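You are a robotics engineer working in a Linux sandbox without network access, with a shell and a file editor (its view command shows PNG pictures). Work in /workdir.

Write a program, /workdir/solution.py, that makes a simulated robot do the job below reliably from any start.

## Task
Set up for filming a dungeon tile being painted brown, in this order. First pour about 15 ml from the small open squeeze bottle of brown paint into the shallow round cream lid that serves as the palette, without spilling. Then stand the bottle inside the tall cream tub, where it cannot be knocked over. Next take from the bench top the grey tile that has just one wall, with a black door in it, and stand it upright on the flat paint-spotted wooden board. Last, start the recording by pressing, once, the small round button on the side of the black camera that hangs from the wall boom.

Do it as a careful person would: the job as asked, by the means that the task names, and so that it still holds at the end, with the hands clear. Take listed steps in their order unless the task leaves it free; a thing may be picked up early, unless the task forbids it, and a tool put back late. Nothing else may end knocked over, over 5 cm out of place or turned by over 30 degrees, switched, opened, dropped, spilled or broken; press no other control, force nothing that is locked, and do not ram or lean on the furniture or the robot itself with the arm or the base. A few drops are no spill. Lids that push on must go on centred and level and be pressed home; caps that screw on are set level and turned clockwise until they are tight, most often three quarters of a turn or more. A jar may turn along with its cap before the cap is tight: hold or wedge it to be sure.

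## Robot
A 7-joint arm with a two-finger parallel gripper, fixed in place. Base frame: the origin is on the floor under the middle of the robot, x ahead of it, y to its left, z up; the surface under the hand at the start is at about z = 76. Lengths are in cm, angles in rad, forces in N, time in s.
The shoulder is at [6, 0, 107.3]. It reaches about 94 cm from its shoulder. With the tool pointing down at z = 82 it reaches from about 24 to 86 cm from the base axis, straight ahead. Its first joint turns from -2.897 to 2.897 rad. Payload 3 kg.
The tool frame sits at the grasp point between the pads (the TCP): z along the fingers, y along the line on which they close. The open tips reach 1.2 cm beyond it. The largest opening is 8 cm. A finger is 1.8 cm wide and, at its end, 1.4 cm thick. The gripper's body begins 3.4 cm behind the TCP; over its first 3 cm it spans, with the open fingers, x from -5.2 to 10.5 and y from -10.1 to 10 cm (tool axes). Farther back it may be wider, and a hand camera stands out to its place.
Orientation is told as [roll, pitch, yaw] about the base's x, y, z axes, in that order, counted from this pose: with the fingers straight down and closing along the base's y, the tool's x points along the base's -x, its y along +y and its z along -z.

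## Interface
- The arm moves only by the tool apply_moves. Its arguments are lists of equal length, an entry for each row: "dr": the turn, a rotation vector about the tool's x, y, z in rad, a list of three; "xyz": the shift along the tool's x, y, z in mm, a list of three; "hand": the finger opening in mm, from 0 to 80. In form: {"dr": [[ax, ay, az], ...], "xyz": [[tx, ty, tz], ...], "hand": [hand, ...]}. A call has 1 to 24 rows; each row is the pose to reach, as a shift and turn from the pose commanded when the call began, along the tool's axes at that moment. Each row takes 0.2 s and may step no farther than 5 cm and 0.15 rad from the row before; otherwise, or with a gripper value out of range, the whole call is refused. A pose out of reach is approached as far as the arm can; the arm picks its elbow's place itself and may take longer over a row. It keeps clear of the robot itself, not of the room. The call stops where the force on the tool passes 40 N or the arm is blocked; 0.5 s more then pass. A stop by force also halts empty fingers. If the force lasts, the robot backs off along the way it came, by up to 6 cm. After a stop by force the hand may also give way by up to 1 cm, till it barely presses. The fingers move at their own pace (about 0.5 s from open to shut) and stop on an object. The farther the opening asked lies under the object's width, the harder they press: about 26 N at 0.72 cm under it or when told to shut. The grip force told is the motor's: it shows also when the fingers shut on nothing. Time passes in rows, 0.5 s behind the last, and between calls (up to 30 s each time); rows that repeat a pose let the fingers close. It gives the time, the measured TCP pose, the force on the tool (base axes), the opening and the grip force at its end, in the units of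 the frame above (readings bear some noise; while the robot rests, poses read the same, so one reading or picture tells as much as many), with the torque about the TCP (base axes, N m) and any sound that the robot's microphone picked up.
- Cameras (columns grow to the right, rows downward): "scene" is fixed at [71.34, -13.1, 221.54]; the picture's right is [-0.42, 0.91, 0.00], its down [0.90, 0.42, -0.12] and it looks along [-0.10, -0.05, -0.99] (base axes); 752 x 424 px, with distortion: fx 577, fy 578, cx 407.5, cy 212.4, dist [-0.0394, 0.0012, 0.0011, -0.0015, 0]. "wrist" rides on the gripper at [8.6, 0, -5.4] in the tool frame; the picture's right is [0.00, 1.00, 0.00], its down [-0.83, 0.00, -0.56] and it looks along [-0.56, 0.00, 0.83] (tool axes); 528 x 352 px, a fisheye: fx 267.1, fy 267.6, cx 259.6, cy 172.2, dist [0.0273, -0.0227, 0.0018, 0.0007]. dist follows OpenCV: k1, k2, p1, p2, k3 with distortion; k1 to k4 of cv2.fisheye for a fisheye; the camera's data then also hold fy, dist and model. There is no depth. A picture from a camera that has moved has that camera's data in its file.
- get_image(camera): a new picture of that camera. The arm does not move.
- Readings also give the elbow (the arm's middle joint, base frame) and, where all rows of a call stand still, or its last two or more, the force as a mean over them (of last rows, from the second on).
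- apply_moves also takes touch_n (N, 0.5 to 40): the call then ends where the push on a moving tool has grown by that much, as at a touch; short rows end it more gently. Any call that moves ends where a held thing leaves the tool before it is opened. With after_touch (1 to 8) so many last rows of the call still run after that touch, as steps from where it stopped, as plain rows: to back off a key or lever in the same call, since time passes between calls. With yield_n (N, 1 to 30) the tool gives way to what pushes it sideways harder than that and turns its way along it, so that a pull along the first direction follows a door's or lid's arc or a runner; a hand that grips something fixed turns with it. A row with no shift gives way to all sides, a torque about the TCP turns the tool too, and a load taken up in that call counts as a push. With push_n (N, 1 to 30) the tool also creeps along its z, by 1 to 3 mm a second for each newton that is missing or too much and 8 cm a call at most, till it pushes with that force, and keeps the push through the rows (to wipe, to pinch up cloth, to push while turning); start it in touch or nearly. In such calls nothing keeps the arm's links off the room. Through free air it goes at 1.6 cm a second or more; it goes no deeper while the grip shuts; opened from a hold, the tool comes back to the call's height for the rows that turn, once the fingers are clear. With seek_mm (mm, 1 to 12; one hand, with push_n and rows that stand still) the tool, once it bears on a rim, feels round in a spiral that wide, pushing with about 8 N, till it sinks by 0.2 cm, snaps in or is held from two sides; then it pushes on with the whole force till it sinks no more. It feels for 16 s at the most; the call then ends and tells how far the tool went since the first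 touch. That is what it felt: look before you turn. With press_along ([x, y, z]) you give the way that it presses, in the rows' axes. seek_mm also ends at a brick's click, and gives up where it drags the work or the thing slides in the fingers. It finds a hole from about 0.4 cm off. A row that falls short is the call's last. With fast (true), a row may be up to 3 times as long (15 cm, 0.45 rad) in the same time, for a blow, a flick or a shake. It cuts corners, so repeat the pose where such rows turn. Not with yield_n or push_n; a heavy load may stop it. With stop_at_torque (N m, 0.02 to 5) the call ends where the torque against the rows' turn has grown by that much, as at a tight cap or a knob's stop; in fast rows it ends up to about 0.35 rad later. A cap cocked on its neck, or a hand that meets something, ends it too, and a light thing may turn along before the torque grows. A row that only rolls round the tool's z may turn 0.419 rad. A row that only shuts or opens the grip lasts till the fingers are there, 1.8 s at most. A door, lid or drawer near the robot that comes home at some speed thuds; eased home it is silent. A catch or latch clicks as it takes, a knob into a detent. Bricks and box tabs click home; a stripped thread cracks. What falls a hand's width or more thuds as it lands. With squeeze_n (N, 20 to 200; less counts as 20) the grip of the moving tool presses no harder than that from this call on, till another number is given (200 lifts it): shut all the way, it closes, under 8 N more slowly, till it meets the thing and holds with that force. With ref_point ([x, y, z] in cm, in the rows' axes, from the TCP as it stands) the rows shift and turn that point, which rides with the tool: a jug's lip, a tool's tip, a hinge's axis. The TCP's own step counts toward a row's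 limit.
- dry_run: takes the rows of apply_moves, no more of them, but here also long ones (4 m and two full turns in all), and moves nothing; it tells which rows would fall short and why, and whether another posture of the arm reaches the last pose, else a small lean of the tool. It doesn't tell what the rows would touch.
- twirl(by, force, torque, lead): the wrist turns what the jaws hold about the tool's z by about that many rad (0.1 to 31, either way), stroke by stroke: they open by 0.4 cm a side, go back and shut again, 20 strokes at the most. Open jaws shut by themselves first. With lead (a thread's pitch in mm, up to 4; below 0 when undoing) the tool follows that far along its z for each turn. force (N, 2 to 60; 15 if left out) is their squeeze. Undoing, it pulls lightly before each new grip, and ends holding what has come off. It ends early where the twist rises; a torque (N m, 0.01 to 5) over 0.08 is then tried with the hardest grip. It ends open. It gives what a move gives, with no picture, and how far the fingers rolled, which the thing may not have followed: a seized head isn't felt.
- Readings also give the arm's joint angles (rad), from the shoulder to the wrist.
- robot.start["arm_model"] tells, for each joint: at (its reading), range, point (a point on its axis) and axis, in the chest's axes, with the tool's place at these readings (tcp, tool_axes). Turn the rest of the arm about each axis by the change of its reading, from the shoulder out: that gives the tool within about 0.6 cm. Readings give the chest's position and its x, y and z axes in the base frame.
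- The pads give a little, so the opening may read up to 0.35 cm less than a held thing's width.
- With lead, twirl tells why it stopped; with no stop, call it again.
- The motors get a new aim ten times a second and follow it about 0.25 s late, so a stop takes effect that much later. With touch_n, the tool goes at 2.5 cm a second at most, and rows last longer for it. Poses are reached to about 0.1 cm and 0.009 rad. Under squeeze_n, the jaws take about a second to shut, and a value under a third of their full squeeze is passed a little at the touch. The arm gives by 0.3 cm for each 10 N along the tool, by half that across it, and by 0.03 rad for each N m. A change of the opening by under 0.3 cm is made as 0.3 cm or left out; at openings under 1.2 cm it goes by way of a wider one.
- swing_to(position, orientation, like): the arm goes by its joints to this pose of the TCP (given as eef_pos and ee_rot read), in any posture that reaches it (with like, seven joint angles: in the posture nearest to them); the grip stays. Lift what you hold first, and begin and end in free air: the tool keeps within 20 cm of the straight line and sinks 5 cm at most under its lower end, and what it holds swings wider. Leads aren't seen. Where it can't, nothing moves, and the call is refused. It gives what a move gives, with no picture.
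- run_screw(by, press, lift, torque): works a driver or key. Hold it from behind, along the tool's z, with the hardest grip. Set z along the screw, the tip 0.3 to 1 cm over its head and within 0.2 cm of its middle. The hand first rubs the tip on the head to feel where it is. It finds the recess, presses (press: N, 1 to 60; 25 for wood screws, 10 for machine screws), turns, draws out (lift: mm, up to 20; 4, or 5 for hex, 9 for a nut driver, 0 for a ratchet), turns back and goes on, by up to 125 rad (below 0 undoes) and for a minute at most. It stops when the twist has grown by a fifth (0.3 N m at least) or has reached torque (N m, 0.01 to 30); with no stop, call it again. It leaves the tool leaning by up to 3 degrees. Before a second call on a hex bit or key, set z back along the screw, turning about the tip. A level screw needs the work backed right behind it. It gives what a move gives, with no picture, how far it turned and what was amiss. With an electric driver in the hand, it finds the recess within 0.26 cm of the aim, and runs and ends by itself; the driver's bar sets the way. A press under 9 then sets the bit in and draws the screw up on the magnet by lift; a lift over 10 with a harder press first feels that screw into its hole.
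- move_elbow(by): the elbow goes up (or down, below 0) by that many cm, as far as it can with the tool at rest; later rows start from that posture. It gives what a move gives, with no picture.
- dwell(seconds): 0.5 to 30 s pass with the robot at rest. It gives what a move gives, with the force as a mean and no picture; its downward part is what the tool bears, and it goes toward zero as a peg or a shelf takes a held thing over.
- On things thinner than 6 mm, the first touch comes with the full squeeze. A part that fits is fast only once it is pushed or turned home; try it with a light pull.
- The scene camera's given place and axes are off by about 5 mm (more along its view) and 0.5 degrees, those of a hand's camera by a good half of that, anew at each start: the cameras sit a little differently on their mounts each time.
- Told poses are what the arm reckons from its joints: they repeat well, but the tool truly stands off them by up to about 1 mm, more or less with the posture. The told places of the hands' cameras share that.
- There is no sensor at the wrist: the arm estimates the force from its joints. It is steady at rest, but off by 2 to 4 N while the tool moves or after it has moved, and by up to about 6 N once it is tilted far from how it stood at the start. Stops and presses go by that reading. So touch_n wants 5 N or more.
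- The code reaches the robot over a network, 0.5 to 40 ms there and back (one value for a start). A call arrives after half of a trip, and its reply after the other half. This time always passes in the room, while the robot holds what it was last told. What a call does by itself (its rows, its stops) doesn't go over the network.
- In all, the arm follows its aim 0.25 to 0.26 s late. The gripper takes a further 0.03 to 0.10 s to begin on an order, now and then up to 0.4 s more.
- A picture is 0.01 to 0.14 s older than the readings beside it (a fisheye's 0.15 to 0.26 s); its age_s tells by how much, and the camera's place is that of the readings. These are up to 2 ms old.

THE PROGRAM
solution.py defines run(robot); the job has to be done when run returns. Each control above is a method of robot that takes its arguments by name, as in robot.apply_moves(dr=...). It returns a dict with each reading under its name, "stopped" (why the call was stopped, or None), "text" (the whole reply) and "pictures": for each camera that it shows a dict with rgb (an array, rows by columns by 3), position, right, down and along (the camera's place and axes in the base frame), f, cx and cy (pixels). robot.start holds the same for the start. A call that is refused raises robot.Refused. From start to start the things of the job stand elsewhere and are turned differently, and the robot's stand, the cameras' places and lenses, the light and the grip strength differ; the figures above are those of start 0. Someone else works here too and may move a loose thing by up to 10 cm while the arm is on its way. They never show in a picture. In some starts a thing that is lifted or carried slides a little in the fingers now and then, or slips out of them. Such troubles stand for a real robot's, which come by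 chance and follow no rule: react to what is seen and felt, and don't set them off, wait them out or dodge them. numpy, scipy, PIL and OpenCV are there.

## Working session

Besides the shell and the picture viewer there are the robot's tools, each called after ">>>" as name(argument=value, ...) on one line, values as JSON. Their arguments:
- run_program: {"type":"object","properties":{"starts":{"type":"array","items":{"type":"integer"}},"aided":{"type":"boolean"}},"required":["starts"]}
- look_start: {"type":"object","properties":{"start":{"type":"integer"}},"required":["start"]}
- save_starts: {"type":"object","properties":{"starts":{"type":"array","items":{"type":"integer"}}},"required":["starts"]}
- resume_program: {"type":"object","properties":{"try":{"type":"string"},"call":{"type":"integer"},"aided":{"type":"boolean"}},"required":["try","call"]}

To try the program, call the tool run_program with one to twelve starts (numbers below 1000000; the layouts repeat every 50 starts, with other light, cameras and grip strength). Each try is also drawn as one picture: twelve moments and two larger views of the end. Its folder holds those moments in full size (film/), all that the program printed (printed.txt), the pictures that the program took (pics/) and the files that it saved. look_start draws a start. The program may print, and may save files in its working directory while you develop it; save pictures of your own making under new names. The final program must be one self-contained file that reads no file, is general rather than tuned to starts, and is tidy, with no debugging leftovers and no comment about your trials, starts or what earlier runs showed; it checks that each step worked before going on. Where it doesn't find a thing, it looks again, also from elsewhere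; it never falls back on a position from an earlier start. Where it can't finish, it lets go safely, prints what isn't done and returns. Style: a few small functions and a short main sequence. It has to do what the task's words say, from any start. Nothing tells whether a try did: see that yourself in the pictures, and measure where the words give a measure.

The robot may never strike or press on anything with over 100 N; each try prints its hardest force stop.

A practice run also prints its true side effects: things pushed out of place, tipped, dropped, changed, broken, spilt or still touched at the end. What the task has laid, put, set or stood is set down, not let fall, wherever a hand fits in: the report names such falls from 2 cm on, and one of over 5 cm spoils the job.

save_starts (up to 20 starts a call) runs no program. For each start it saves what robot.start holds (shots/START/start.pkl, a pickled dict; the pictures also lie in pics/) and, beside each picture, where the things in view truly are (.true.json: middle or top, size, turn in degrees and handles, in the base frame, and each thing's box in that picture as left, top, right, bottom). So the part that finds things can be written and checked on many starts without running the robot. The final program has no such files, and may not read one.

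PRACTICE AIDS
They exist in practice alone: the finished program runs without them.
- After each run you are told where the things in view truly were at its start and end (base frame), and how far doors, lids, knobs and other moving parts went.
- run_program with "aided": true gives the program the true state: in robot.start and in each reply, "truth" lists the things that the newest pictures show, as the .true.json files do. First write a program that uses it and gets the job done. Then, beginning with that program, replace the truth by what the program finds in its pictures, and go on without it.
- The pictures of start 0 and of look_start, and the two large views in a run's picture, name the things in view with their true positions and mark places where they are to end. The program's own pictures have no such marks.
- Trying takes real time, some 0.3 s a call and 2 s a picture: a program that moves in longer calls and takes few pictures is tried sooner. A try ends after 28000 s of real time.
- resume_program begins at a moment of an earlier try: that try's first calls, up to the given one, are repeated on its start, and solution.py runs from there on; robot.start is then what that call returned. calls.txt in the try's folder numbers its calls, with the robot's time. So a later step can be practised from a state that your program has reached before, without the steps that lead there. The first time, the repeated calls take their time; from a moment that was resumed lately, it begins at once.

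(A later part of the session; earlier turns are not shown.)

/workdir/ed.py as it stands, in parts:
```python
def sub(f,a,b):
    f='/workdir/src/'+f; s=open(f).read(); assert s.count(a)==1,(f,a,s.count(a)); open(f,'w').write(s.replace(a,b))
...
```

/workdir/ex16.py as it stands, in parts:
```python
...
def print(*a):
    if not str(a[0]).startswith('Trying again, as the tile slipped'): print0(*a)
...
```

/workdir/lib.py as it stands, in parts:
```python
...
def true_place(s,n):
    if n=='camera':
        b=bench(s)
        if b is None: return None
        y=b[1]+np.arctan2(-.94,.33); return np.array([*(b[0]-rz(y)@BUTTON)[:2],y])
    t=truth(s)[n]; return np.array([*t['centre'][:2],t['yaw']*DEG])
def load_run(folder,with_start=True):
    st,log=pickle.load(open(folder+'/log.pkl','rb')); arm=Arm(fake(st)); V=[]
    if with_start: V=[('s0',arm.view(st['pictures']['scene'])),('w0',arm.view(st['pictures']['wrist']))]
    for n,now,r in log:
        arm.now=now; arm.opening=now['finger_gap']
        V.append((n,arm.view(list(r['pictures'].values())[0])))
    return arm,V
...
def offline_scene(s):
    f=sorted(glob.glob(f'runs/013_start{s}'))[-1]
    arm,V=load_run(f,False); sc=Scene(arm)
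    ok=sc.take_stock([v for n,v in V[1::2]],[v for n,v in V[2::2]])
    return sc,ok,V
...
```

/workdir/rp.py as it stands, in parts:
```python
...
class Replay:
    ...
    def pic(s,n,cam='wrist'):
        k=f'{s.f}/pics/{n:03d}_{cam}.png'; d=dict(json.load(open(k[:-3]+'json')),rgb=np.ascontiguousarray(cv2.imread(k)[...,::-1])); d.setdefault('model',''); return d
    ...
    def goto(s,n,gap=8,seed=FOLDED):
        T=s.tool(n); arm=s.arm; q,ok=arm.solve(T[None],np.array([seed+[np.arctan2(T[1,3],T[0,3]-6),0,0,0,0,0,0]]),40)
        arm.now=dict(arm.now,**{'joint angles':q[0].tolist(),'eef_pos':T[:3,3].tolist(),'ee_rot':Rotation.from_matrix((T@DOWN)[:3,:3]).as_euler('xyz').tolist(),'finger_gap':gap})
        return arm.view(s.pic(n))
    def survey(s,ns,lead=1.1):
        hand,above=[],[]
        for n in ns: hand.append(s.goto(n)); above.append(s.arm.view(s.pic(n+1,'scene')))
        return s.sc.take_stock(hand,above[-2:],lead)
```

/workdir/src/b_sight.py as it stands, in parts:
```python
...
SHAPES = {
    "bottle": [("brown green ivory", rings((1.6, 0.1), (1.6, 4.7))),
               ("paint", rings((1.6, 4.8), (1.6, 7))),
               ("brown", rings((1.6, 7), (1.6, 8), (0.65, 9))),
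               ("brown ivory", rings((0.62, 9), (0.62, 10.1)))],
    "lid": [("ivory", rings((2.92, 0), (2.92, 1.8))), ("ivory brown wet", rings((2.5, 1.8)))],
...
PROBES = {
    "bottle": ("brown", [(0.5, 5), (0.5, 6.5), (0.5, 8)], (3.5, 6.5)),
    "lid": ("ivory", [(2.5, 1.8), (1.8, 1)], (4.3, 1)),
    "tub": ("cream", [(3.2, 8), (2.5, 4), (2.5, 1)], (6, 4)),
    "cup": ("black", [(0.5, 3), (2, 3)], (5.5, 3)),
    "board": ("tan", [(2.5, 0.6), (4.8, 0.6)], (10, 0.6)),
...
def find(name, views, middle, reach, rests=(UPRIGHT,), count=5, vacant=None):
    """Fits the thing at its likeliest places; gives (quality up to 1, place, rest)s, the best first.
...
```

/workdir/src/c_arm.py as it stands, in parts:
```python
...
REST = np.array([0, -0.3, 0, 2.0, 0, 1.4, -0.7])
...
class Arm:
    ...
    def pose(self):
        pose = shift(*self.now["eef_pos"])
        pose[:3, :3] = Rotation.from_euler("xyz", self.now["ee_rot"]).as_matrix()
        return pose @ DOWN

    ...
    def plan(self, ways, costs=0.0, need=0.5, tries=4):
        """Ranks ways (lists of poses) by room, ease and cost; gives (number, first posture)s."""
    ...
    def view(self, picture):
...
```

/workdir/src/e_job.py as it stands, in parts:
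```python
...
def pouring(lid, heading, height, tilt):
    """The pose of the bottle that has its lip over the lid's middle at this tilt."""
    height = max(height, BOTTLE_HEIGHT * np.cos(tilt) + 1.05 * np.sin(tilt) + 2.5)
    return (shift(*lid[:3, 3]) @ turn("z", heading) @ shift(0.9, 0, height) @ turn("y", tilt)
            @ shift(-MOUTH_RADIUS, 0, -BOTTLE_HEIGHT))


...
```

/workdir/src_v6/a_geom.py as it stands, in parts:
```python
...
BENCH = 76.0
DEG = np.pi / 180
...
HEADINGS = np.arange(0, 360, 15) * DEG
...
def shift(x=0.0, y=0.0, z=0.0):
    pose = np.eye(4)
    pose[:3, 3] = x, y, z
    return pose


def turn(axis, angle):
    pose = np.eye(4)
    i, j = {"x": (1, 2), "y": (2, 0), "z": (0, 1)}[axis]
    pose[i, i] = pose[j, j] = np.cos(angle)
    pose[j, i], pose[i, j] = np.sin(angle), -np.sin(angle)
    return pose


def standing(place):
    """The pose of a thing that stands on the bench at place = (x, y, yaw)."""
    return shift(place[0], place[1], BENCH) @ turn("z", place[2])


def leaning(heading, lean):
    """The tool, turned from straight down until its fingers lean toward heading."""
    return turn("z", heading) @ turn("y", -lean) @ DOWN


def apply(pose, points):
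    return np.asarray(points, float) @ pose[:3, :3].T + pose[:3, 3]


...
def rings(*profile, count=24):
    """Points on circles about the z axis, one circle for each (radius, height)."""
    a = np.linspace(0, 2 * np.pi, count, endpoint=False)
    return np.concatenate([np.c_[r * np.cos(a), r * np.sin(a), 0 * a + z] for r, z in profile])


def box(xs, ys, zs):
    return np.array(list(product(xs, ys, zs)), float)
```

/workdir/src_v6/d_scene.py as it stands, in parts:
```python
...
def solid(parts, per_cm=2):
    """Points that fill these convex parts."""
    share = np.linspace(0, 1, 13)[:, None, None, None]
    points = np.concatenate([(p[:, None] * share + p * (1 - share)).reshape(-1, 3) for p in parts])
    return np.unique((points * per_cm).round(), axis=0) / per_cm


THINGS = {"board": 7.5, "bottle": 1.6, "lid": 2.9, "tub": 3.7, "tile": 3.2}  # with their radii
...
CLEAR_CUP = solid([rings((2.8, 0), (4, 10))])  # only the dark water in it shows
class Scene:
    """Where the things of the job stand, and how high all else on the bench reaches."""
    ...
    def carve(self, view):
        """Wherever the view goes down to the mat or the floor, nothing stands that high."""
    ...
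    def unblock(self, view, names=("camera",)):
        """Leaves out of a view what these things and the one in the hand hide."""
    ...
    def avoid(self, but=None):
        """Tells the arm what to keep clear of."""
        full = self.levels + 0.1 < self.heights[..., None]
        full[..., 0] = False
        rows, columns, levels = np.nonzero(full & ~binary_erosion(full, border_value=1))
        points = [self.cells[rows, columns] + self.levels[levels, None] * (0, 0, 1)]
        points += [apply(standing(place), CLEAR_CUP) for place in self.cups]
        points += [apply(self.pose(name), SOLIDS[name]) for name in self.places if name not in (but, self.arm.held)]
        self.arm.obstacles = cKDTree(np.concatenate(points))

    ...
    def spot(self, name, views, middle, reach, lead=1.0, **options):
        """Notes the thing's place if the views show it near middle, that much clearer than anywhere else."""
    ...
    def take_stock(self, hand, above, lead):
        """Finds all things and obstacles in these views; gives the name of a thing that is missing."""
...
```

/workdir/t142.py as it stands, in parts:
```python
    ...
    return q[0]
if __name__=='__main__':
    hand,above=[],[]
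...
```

View /workdir/v/a.png

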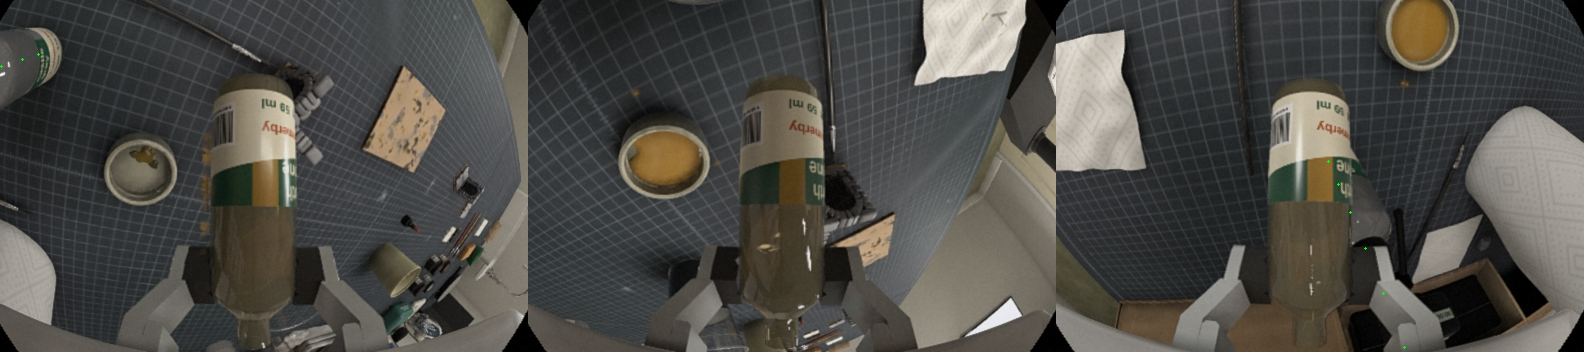

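```bash
cd /workdir && sed -n '/^SHAPES/,/^SHARP/p' src/b_sight.py | cut -c1-170; sed -n '/^def find(/,/^def [a-z]*(/p' src/b_sight.py; grep -n "cups\|CLEAR_CUP" src/*.py | cut -c1-150
```

```text
SHAPES = {
    "bottle": [("brown green ivory", rings((1.6, 0.1), (1.6, 4.7))),
               ("paint", rings((1.6, 4.8), (1.6, 7))),
               ("brown", rings((1.6, 7), (1.6, 8), (0.65, 9))),
               ("brown ivory", rings((0.62, 9), (0.62, 10.1)))],
    "lid": [("ivory", rings((2.92, 0), (2.92, 1.8))), ("ivory brown wet", rings((2.5, 1.8)))],
    "tub": [("cream", rings((3.1, 0), (3.65, 8)))],
    "cup": [("black", rings((2.6, 0), (3.1, 5)))],
    "board": [("tan", box(np.linspace(-7, 7, 5), np.linspace(-5.5, 5.5, 5), (0, 0.6)))],
    "tile": FLOOR_PARTS + [WALL_PARTS[0], DOOR, WALL_PARTS[1], CORK],
    "floor tile": FLOOR_PARTS,
    "corner tile": FLOOR_PARTS + [(c, apply(turn("z", a), p)) for c, p in WALL_PARTS for a in (0, np.pi / 2)],
    "paint pot": [("grey black", rings((2.1, 0), (2.1, 4.2)))],
    "camera": [("black grey", CAMERA_BODY)] + [("black", part) for part in
               [ball(KNOB + (1, 0, 0), KNOB_RADIUS), ball((0.2, -0.2, 24.2), 1.2)]
               + rod(*BOOM[:2], 0.9, 3) + rod(*BOOM[1:], 0.9, 2)],
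}
# For a first search: the colour, (radius, height) of rings inside the thing and of a ring beside it.
PROBES = {
    "bottle": ("brown", [(0.5, 5), (0.5, 6.5), (0.5, 8)], (3.5, 6.5)),
    "lid": ("ivory", [(2.5, 1.8), (1.8, 1)], (4.3, 1)),
    "tub": ("cream", [(3.2, 8), (2.5, 4), (2.5, 1)], (6, 4)),
    "cup": ("black", [(0.5, 3), (2, 3)], (5.5, 3)),
    "board": ("tan", [(2.5, 0.6), (4.8, 0.6)], (10, 0.6)),
    "tile": ("grey", [(0.8, 0.9), (2, 0.9), (1.8, 3)], (5, 0.9)),
    "camera": ("black", [(1, 27), (2, 27)], (7.5, 27)),
}
OUTLINES = {"bottle": "brown green ivory paint", "lid": "brown ivory wet", "tub": "cream", "board": "tan",
            "tile": "stone"}  # the colours that end at a thing's outline
SHARP = {"bottle": 0.43, "lid": 0.45, "tub": 0.52, "board": 0.5, "tile": 0.37}  # what its outline has to reach
def find(name, views, middle, reach, rests=(UPRIGHT,), count=5, vacant=None):
    """Fits the thing at its likeliest places; gives (quality up to 1, place, rest)s, the best first.

    The places have mat round them or, with vacant, lie where this function allows."""
    def on_mat(points):
        return np.max([view.sample(view.shows("mat"), points) for view in views], 0) > 0

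    def evidence(shape, place, rest=UPRIGHT):
        return sum(view.match(SHAPES[shape], standing(place) @ rest, 0.8) for view in views)

    found, (footing, radius) = [], (vacant, 1.5) if vacant else (on_mat, PROBES[name][2][0])
    for spot in candidates(name, views, middle, reach, count, footing, radius):
        place = spot
        for _ in rests[:2]:  # rests are told apart only from close to the true place
            place, _, rest = max([(*fit(name, views, place, rest), rest) for rest in rests], key=lambda f: f[1])
        votes, area = evidence(name, place, rest)
        if name == "tile":
            rival = max(evidence(other, fit(other, views, spot)[0])[0] for other in LIKE_THE_TILE)
            votes = min(votes, 4 * (votes - rival) + 0.3 * area)
        if name == "camera":  # it hangs within reach, and its boom comes from the wall across the bench
            near, far = np.hypot(*place[:2]), np.hypot(*apply(standing(place), BOOM[-1])[:2])
            votes *= np.clip((110 - near) / 25, 0, 1) * (far > near + 15)
        share = footing(apply(standing(place), rings((radius, 0)))[None]).mean()
        if share > 0.3 and np.linalg.norm((place - spot)[:2]) < 6:
            found.append((votes * min(1, share / 0.7), area, place, rest))
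    most = max([entry[1] for entry in found], default=0)
    return sorted([(votes / (0.7 * area + 0.3 * most + 3), place, rest) for votes, area, place, rest in found],
                  key=lambda entry: -entry[0])
src/d_scene.py:15:CLEAR_CUP = solid([rings((2.8, 0), (4, 10))])  # only the dark water in it shows
src/d_scene.py:22:        self.arm, self.places, self.rests, self.cups = arm, {}, {}, []
src/d_scene.py:70:        points += [apply(standing(place), CLEAR_CUP) for place in self.cups]
src/d_scene.py:145:        self.cups = [place for quality, place, _ in find("cup", views, self.middle, 70, count=8) if quality > 0.2]
```

```bash
cd /workdir && export OMP_NUM_THREADS=1 OPENBLAS_NUM_THREADS=1 && nproc && cat > t146.py <<'EOF'
# cache survey views of unaided tries, then look for labelled bottles
from lib import *
from multiprocessing import Pool
SHAPES['label']=[("green ivory", rings((1.6, 0.1), (1.6, 4.7)))]
SHAPES['spare']=[("green ivory", rings((1.6, 0.1), (1.6, 4.7))),("grey black",rings((1.6,4.8),(1.6,8),(0.65,9)))]
PROBES['label']=PROBES['spare']=("green",[(0.5,3.8),(1.3,3.8)],(4,3.8))
def job(f):
    arm,V=load_run(f,False); sc=Scene(arm); k=0
    while k+2<len(V) and k<12 and V[k+2][1].camera['model']!='fisheye': k+=2
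    o=1 if V[0][1].camera['model']!='fisheye' else 0
    W=[v for n,v in V[:16]]; hand=[];above=[]
    for a,b in zip(W,W[1:]):
        if a.camera['model']=='fisheye' and b.camera['model']!='fisheye' and a.eye[2]>120: hand.append(a); above.append(b)
    hand,above=hand[:3],above[:3]
    if sc.take_stock(hand,above[-2:],1.0): return f+' -'
    views=[sc.unblock(v) for v in hand+above[-2:]]
    ref=apply(sc.pose('camera'),[26.6,0.6,0])[:2]; out=f[5:]
    r,c=(ref.round()+115).astype(int); out+=f' r={np.hypot(*ref):.0f}'
    for name in ('label','spare'):
        t=time.time(); F=[x for x in find(name,views,sc.middle,70,count=8) if np.linalg.norm((x[1]-sc.places['bottle'])[:2])>3]
        hit=[(q,np.linalg.norm(p[:2]-ref)) for q,p,_ in F if np.linalg.norm(p[:2]-ref)<4]
        oth=[q for q,p,_ in F if np.linalg.norm(p[:2]-ref)>=4]
        out+=f' | {name} '+(f'{hit[0][0]:.2f} d{hit[0][1]:.1f}' if hit else 'MISS')+' o '+' '.join(f'{q:.2f}' for q in oth[:2])
    return out+f' {time.time()-t:.1f}s'
fs=sorted(glob.glob('runs/07[5-9]_start*/log.pkl')+glob.glob('runs/081_start*/log.pkl'))
fs=[f[:-8] for f in fs][-24:]
with Pool(4) as p:
    for l in p.imap(job,fs): print(l,flush=True)
EOF
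timeout 560 python3 t146.py
```

```text
1multiprocessing.pool.RemoteTraceback: 
"""
Traceback (most recent call last):
  File "/workdir/t146.py", line 8, in job
    arm,V=load_run(f,False); sc=Scene(arm); k=0
          ~~~~~~~~^^^^^^^^^
  File "/workdir/lib.py", line 18, in load_run
    st,log=pickle.load(open(folder+'/log.pkl','rb')); arm=Arm(fake(st)); V=[]
    ^^^^^^
ValueError: too many values to unpack (expected 2)
"""

The above exception was the direct cause of the following exception:

Traceback (most recent call last):
  File "/workdir/t146.py", line 28, in <module>
    for l in p.imap(job,fs): print(l,flush=True)
             ~~~~~~^^^^^^^^
ValueError: too many values to unpack (expected 2)
```

```bash
cd /workdir && export OMP_NUM_THREADS=1 OPENBLAS_NUM_THREADS=1 && ls -d runs/013_start* | wc -l && cat > t146.py <<'EOF'
# look for labelled bottles in the survey views of unaided tries
from rp import *
SHAPES['label']=[("green ivory", rings((1.6, 0.1), (1.6, 4.7)))]
SHAPES['spare']=[("green ivory", rings((1.6, 0.1), (1.6, 4.7))),("grey black",rings((1.6,4.8),(1.6,8),(0.65,9)))]
PROBES['label']=PROBES['spare']=("green",[(0.5,3.8),(1.3,3.8)],(4,3.8))
def report(tag,sc,views,cam,bottle):
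    sc.places['camera']=cam; views=[sc.unblock(v) for v in views]
    ref=apply(standing(cam),[26.6,0.6,0])[:2]; out=f'{tag} r={np.hypot(*ref):.0f}'
    for name in ('label','spare'):
        t=time.time(); F=[x for x in find(name,views,sc.middle,70,count=8) if np.linalg.norm((x[1]-bottle)[:2])>3]
        hit=[(q,np.linalg.norm(p[:2]-ref)) for q,p,_ in F if np.linalg.norm(p[:2]-ref)<4]
        oth=[q for q,p,_ in F if np.linalg.norm(p[:2]-ref)>=4]
        out+=f' | {name} '+(f'{hit[0][0]:.2f} d{hit[0][1]:.1f}' if hit else 'MISS')+' o '+' '.join(f'{q:.2f}' for q in oth[:2])
    print(out,f'{time.time()-t:.1f}s',flush=True)
if __name__=='__main__':
    for s in (27,34,12,39,2,19,22,24,0,1,3,5,8,13,20,35):
        try: arm,V=load_run(f'runs/013_start{s}',False)
        except Exception as e: print(s,'none'); continue
        V=[v for n,v in V]; hand=[v for v in V if v.camera['model']=='fisheye'][:3]; above=[v for v in V if v.camera['model']!='fisheye'][-2:]
        report(s,Scene(arm),hand+above,true_place(s,'camera'),true_place(s,'bottle'))
EOF
timeout 400 python3 t146.py 2>&1 | tail -20
```

```text
10
Traceback (most recent call last):
  File "/workdir/t146.py", line 20, in <module>
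    report(s,Scene(arm),hand+above,true_place(s,'camera'),true_place(s,'bottle'))
    ~~~~~~^^^^^^^^^^^^^^^^^^^^^^^^^^^^^^^^^^^^^^^^^^^^^^^^^^^^^^^^^^^^^^^^^^^^^^^
  File "/workdir/t146.py", line 7, in report
    sc.places['camera']=cam; views=[sc.unblock(v) for v in views]
                                    ~~~~~~~~~~^^^
  File "/workdir/src/d_scene.py", line 51, in unblock
    poses = {name: self.pose(name) for name in names}
                   ~~~~~~~~~^^^^^^
  File "/workdir/src/d_scene.py", line 32, in pose
    return standing(self.places[name]) @ self.rests[name]
                                         ~~~~~~~~~~^^^^^^
KeyError: 'camera'
```

```bash
cd /workdir && export OMP_NUM_THREADS=1 OPENBLAS_NUM_THREADS=1 && cat > t146.py <<'EOF'
# look for labelled bottles in the survey views of unaided tries
from rp import *
SHAPES['label']=[("green ivory", rings((1.6, 0.1), (1.6, 4.7)))]
SHAPES['spare']=[("green ivory", rings((1.6, 0.1), (1.6, 4.7))),("grey black",rings((1.6,4.8),(1.6,8),(0.65,9)))]
PROBES['label']=PROBES['spare']=("green",[(0.5,3.8),(1.3,3.8)],(4,3.8))
def load(f):
    R=Replay('093',177527); R.f=f; sc=R.sc; a=R.pic(0,'scene')
    sc.middle=np.array(a['position'])+np.multiply(a['along'],(BENCH-a['position'][2])/a['along'][2])
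    ns=[int(k[-13:-10])-1 for k in sorted(glob.glob(f+'/pics/*_scene.png'))[1:4]]
    hand,above=[],[]
    for n in ns: hand.append(R.goto(n)); above.append(R.arm.view(R.pic(n+1,'scene')))
    sc.spot('camera',hand+above[-2:],sc.middle,70,0.8,count=9)
    return R,[sc.unblock(v) for v in hand+above[-2:]]
if __name__=='__main__':
  for f in sorted(glob.glob('runs/093_start*'))+sorted(glob.glob('runs/087_start*'))[:8]:
    R,views=load(f); sc=R.sc
    ref=apply(sc.pose('camera'),[26.6,0.6,0])[:2]; out=f'{f[14:]} r={np.hypot(*ref):.0f}'
    for name in ('label','spare'):
        t=time.time(); F=find(name,views,sc.middle,70,count=8)
        hit=[(q,np.linalg.norm(p[:2]-ref)) for q,p,_ in F if np.linalg.norm(p[:2]-ref)<5]
        oth=[q for q,p,_ in F if np.linalg.norm(p[:2]-ref)>=5]
        out+=f' | {name} '+(f'{hit[0][0]:.2f} d{hit[0][1]:.1f}' if hit else 'MISS')+' o '+' '.join(f'{q:.2f}' for q in oth[:3])
    print(out,f'{time.time()-t:.1f}s',flush=True)
EOF
timeout 500 python3 t146.py 2>&1 | tail -22
```

```text
118466 r=102 | label 0.47 d0.8 o 0.56 0.29 0.24 | spare 0.71 d1.0 o -0.20 -0.28 -0.37 2.9s
177527 r=67 | label 0.24 d0.5 o 0.62 0.37 0.31 | spare 0.66 d0.2 o -0.14 -0.15 -0.17 2.5s
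264146 r=77 | label 0.34 d0.1 o 0.60 0.35 0.30 | spare 0.74 d0.5 o 0.04 0.01 -0.05 2.4s
329548 r=105 | label 0.44 d1.4 o 0.36 0.29 0.27 | spare 0.65 d1.4 o -0.00 -0.12 -0.23 2.4s
391234 r=67 | label 0.34 d0.9 o 0.71 0.40 0.33 | spare 0.75 d1.4 o 0.08 -0.12 -0.17 2.2s
485298 r=106 | label 0.38 d0.6 o 0.48 0.34 -0.17 | spare 0.49 d0.5 o -0.00 -0.12 -0.33 2.5s
556739 r=65 | label 0.34 d0.4 o 0.65 0.35 0.21 | spare 0.77 d0.2 o -0.08 -0.13 -0.19 2.2s
613412 r=81 | label 0.43 d0.4 o 0.61 0.31 0.26 | spare 0.77 d0.7 o 0.45 -0.05 -0.27 3.2s
652774 r=80 | label 0.44 d1.0 o 0.69 0.24 0.22 | spare 0.67 d1.2 o -0.17 -0.19 -0.20 2.5s
730922 r=79 | label 0.34 d1.4 o 0.73 0.20 0.20 | spare 0.59 d2.2 o -0.09 -0.11 -0.15 2.5s
842069 r=81 | label 0.44 d0.7 o 0.74 0.47 0.29 | spare 0.66 d1.2 o -0.06 -0.16 -0.19 2.6s
907849 r=67 | label 0.29 d0.6 o 0.66 0.45 0.28 | spare 0.65 d0.5 o -0.14 -0.26 -0.26 2.4s
238702 r=71 | label 0.20 d0.6 o 0.56 0.26 0.22 | spare 0.52 d0.4 o 0.18 -0.02 -0.04 2.9s
252849 r=68 | label 0.22 d1.8 o 0.61 0.37 0.25 | spare 0.53 d1.0 o 0.27 -0.09 -0.09 2.5s
305019 r=81 | label 0.33 d1.0 o 0.74 0.48 0.34 | spare 0.64 d0.2 o -0.01 -0.16 -0.26 2.4s
374463 r=98 | label 0.39 d0.4 o 0.69 0.42 0.20 | spare 0.61 d1.0 o -0.04 -0.08 -0.18 2.5s
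418517 r=94 | label 0.47 d0.9 o 0.68 0.42 0.08 | spare 0.78 d0.9 o -0.15 -0.24 -0.24 2.6s
460371 r=88 | label 0.44 d0.4 o 0.69 0.44 0.29 | spare 0.79 d0.5 o 0.12 -0.17 -0.21 2.5s
480022 r=80 | label 0.43 d0.8 o 0.75 0.31 0.28 | spare 0.79 d1.0 o 0.06 -0.02 -0.19 2.6s
508303 r=98 | label 0.55 d0.6 o 0.23 0.17 -0.11 | spare 0.77 d1.4 o 0.06 -0.03 -0.26 1.8s
```

```bash
cd /workdir && export OMP_NUM_THREADS=1 OPENBLAS_NUM_THREADS=1 && cp -r src src_v7 && cat > /tmp/e.py <<'EOF'
from ed import *
sub('b_sight.py','''    "board": [("tan", box(''','''    "grey bottle": [("green ivory", rings((1.6, 0.1), (1.6, 4.7))),
                    ("grey black", rings((1.6, 4.8), (1.6, 8), (0.65, 9)))],
    "board": [("tan", box(''')
sub('b_sight.py','''    "board": ("tan", [(2.5''','''    "grey bottle": ("green", [(0.5, 3.8), (1.3, 3.8)], (4, 3.8)),
    "board": ("tan", [(2.5''')
sub('d_scene.py','''CLEAR_CUP = solid([rings((2.8, 0), (4, 10))])  # only the dark water in it shows
''','''# Things that pass for mat, so that they have to be found: the least quality for that, and what they fill.
FAINT = {"cup": (0.2, solid([rings((2.8, 0), (4, 10))])),
         "grey bottle": (0.35, solid([rings((1.8, 0), (1.8, 8.5), (0.7, 14))]))}
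''')
sub('d_scene.py','self.rests, self.cups = arm','self.rests, self.faint = arm')
sub('d_scene.py','''        points += [apply(standing(place), CLEAR_CUP) for place in self.cups]
''','')
sub('d_scene.py','''        points = [self.cells[rows, columns] + self.levels[levels, None] * (0, 0, 1)]
''','''        points = [self.cells[rows, columns] + self.levels[levels, None] * (0, 0, 1), *self.faint]
''')
sub('d_scene.py','''        self.cups = [place for quality, place, _ in find("cup", views, self.middle, 70, count=8) if quality > 0.2]
''','''        self.faint = [apply(standing(place), points) for name, (least, points) in FAINT.items()
                      for quality, place, _ in find(name, views, self.middle, 70, count=8) if quality > least
                      and min(np.linalg.norm((place - self.places[thing])[:2]) for thing in THINGS) > 3.5]
''')
EOF
PYTHONPATH=. python3 /tmp/e.py && grep -n "cups" src/*.py dev_log.py; cat > t147.py <<'EOF'
from rp import *
R=Replay('093',177527); sc=R.sc; arm=R.arm
print(R.survey((6,11,16,22,26)),[(p.mean(0)[:2].round(1),p[:,2].max()) for p in sc.faint])
for n in [n for n in R.ns if 26<n<=131]: sc.carve(R.goto(n,3.0 if n>37 else 8,REST))
R.goto(131,3.0,REST); sc.places['lid']=np.array([56.5,43.6,0.])
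arm.held='bottle'; arm.width=3.0; arm.grip=arm.first_grip=shift(z=7.5)@leaning(0,46*DEG)
def way(heading, roll, height, away, tilt=89):
    lid, angles = sc.pose("lid"), (42, 52, 62, 72, 80, tilt)
    poses = [pouring(lid, heading, height, angle * DEG) @ turn("z", roll) @ arm.grip for angle in angles]
    back = np.r_[-poses[-1][:2, 2] / np.linalg.norm(poses[-1][:2, 2]), 0.4] * away
    poses[:3] = [shift(*back * share) @ pose for share, pose in zip((1, 1, 0.5), poses)]
    aside = (np.linalg.inv(poses[0]) @ lid)[1, 3]
    return [poses[0] @ shift(y=aside - np.copysign(7, aside))] + poses[1:]
options = list(product(HEADINGS, (-0.3, 0.3, -0.6, 0.6, -0.9, 0.9), (4.4, 6.5, 8.5), (0, 10)))
ways=[way(*o) for o in options]; faint=sc.faint
for label,fa in (('without',faint[:-1]),('with',faint)):
    sc.faint=fa; sc.avoid('lid')
    for need in (0.5,0):
        ranked=arm.plan(ways,np.abs(options)@(0,1,1,0.3),need,2); ks=list(dict.fromkeys(k for k,_ in ranked))
        print(label,need,len(ks),[(np.round(ways[k][0][:3,3]).tolist()) for k in ks[:5]])
EOF
python3 t147.py
```

```text
dev_log.py:47:    pickle.dump((rec.start,rec.log,_S and (_S[0].heights,_S[0].cups)),open('log.pkl','wb'))
None [(array([50.1, 58.7]), np.float64(86.0)), (array([76. , 25.2]), np.float64(86.0)), (array([90.9, 35.6]), np.float64(86.0)), (array([59.1, 31.3]), np.float64(90.0))]
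without 0.5 18 [[58.0, 32.0, 88.0], [58.0, 32.0, 88.0], [57.0, 31.0, 87.0], [57.0, 31.0, 87.0], [55.0, 32.0, 88.0]]
without 0 30 [[58.0, 32.0, 88.0], [58.0, 32.0, 88.0], [57.0, 31.0, 87.0], [55.0, 45.0, 86.0], [57.0, 31.0, 87.0]]
with 0.5 1 [[55.0, 32.0, 88.0]]
with 0 2 [[55.0, 32.0, 88.0], [53.0, 30.0, 86.0]]
```

```bash
cd /workdir; ls; diff -r src src_v7; wc -l solution.py; cmp solution.py final_v4.py && echo same
```

```text
__pycache__
base.py
dev_dump.py
dev_log.py
dev_restore.py
dev_world.py
draw.txt
e1.py
e2.py
e3.py
ed.py
ex1.py
ex10.py
ex11.py
ex12.py
ex13.py
ex14.py
ex15.py
ex16.py
ex17.py
ex2.py
ex3.py
ex4.py
ex5.py
ex6.py
ex7.py
ex8.py
ex9.py
final_v1.py
final_v2.py
final_v3.py
final_v4.py
kin.py
lib.py
lst.py
m1.py
m2.py
m3.py
m4.py
m5.py
m6.py
m7.py
mk.sh
mkfinal.py
mont.py
o1.txt
o2.txt
par.sh
pics
rp.py
runs
rv.py
shots
solution.py
src
src_v1
src_v2
src_v3
src_v4
src_v5
src_v6
src_v7
start0
t1.py
t10.py
t100.py
t101.py
t102.py
t103.py
t104.py
t105.py
t106.py
t107.py
t108.py
t109.py
t11.py
t110.py
t111.py
t112.py
t113.py
t114.py
t115.py
t116.py
t117.py
t118.py
t119.py
t12.py
t120.py
t121.py
t122.py
t123.py
t124.py
t125.py
t126.py
t127.py
t128.py
t129.py
t13.py
t130.py
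t131.py
t132.py
t133.py
t134.py
t135.py
t136.py
t137.py
t138.py
t139.py
t14.py
t140.py
t141.py
t142.py
t143.py
t144.py
t145.py
t146.py
t147.py
t15.py
t16.py
t17.py
t18.py
t19.py
t2.py
t20.py
t21.py
t22.py
t23.py
t24.py
t25.py
t26.py
t27.py
t28.py
t29.py
t3.py
t30.py
t31.py
t32.py
t33.py
t34.py
t35.py
t35.sh
t36.py
t37.py
t38.py
t39.py
t4.py
t40.py
t41.py
t42.py
t43.py
t44.py
t45.py
t46.py
t47.py
t48.py
t49.py
t5.py
t50.py
t51.py
t52.py
t53.py
t54.py
t55.py
t56.py
t57.py
t58.py
t59.py
t6.py
t60.py
t61.py
t62.py
t63.py
t64.py
t65.py
t66.py
t67.py
t68.py
t69.py
t7.py
t70.py
t71.py
t72.py
t73.py
t74.py
t75.py
t76.py
t77.py
t78.py
t79.py
t8.py
t80.py
t81.py
t82.py
t83.py
t84.py
t85.py
t86.py
t87.py
t88.py
t89.py
t9.py
t90.py
t91.py
t92.py
t93.py
t94.py
t95.py
t96.py
t97.py
t98.py
t99.py
truth.py
v
vis.py
which.txt
diff -r src/b_sight.py src_v7/b_sight.py
56,57d55
<     "grey bottle": [("green ivory", rings((1.6, 0.1), (1.6, 4.7))),
<                     ("grey black", rings((1.6, 4.8), (1.6, 8), (0.65, 9)))],
73d70
<     "grey bottle": ("green", [(0.5, 3.8), (1.3, 3.8)], (4, 3.8)),
diff -r src/d_scene.py src_v7/d_scene.py
15,17c15
< # Things that pass for mat, so that they have to be found: the least quality for that, and what they fill.
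< FAINT = {"cup": (0.2, solid([rings((2.8, 0), (4, 10))])),
<          "grey bottle": (0.35, solid([rings((1.8, 0), (1.8, 8.5), (0.7, 14))]))}
---
> CLEAR_CUP = solid([rings((2.8, 0), (4, 10))])  # only the dark water in it shows
24c22
<         self.arm, self.places, self.rests, self.faint = arm, {}, {}, []
---
>         self.arm, self.places, self.rests, self.cups = arm, {}, {}, []
71c69,70
<         points = [self.cells[rows, columns] + self.levels[levels, None] * (0, 0, 1), *self.faint]
---
>         points = [self.cells[rows, columns] + self.levels[levels, None] * (0, 0, 1)]
>         points += [apply(standing(place), CLEAR_CUP) for place in self.cups]
146,148c145
<         self.faint = [apply(standing(place), points) for name, (least, points) in FAINT.items()
<                       for quality, place, _ in find(name, views, self.middle, 70, count=8) if quality > least
<                       and min(np.linalg.norm((place - self.places[thing])[:2]) for thing in THINGS) > 3.5]
---
>         self.cups = [place for quality, place, _ in find("cup", views, self.middle, 70, count=8) if quality > 0.2]
1346 solution.py
same
```

```bash
cd /workdir; export OMP_NUM_THREADS=1 OPENBLAS_NUM_THREADS=1; python3 mkfinal.py final_v5.py; diff final_v4.py final_v5.py; cp final_v5.py solution.py; python3 -c "import solution; print('ok')"; ls runs | tail -20
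```

```text
1353 lines
unused arg _ 972
unused arg _ 972
136a137,138
>     "grey bottle": [("green ivory", rings((1.6, 0.1), (1.6, 4.7))),
>                     ("grey black", rings((1.6, 4.8), (1.6, 8), (0.65, 9)))],
151a154
>     "grey bottle": ("green", [(0.5, 3.8), (1.3, 3.8)], (4, 3.8)),
742c745,747
< CLEAR_CUP = solid([rings((2.8, 0), (4, 10))])  # only the dark water in it shows
---
> # Things that pass for mat, so that they have to be found: the least quality for that, and what they fill.
> FAINT = {"cup": (0.2, solid([rings((2.8, 0), (4, 10))])),
>          "grey bottle": (0.35, solid([rings((1.8, 0), (1.8, 8.5), (0.7, 14))]))}
749c754
<         self.arm, self.places, self.rests, self.cups = arm, {}, {}, []
---
>         self.arm, self.places, self.rests, self.faint = arm, {}, {}, []
796,797c801
<         points = [self.cells[rows, columns] + self.levels[levels, None] * (0, 0, 1)]
<         points += [apply(standing(place), CLEAR_CUP) for place in self.cups]
---
>         points = [self.cells[rows, columns] + self.levels[levels, None] * (0, 0, 1), *self.faint]
870c874,876
<         self.cups = [place for quality, place, _ in find("cup", views, self.middle, 70, count=8) if quality > 0.2]
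---
>         self.faint = [apply(standing(place), points) for name, (least, points) in FAINT.items()
>                       for quality, place, _ in find(name, views, self.middle, 70, count=8) if quality > least
>                       and min(np.linalg.norm((place - self.places[thing])[:2]) for thing in THINGS) > 3.5]
ok
087_start680293
087_start748850
087_start769680
087_start885342
089_start305019
090_start305019
091_start305019
092_start305019
093_start118466
093_start177527
093_start264146
093_start329548
093_start391234
093_start485298
093_start556739
093_start613412
093_start652774
093_start730922
093_start842069
093_start907849
```

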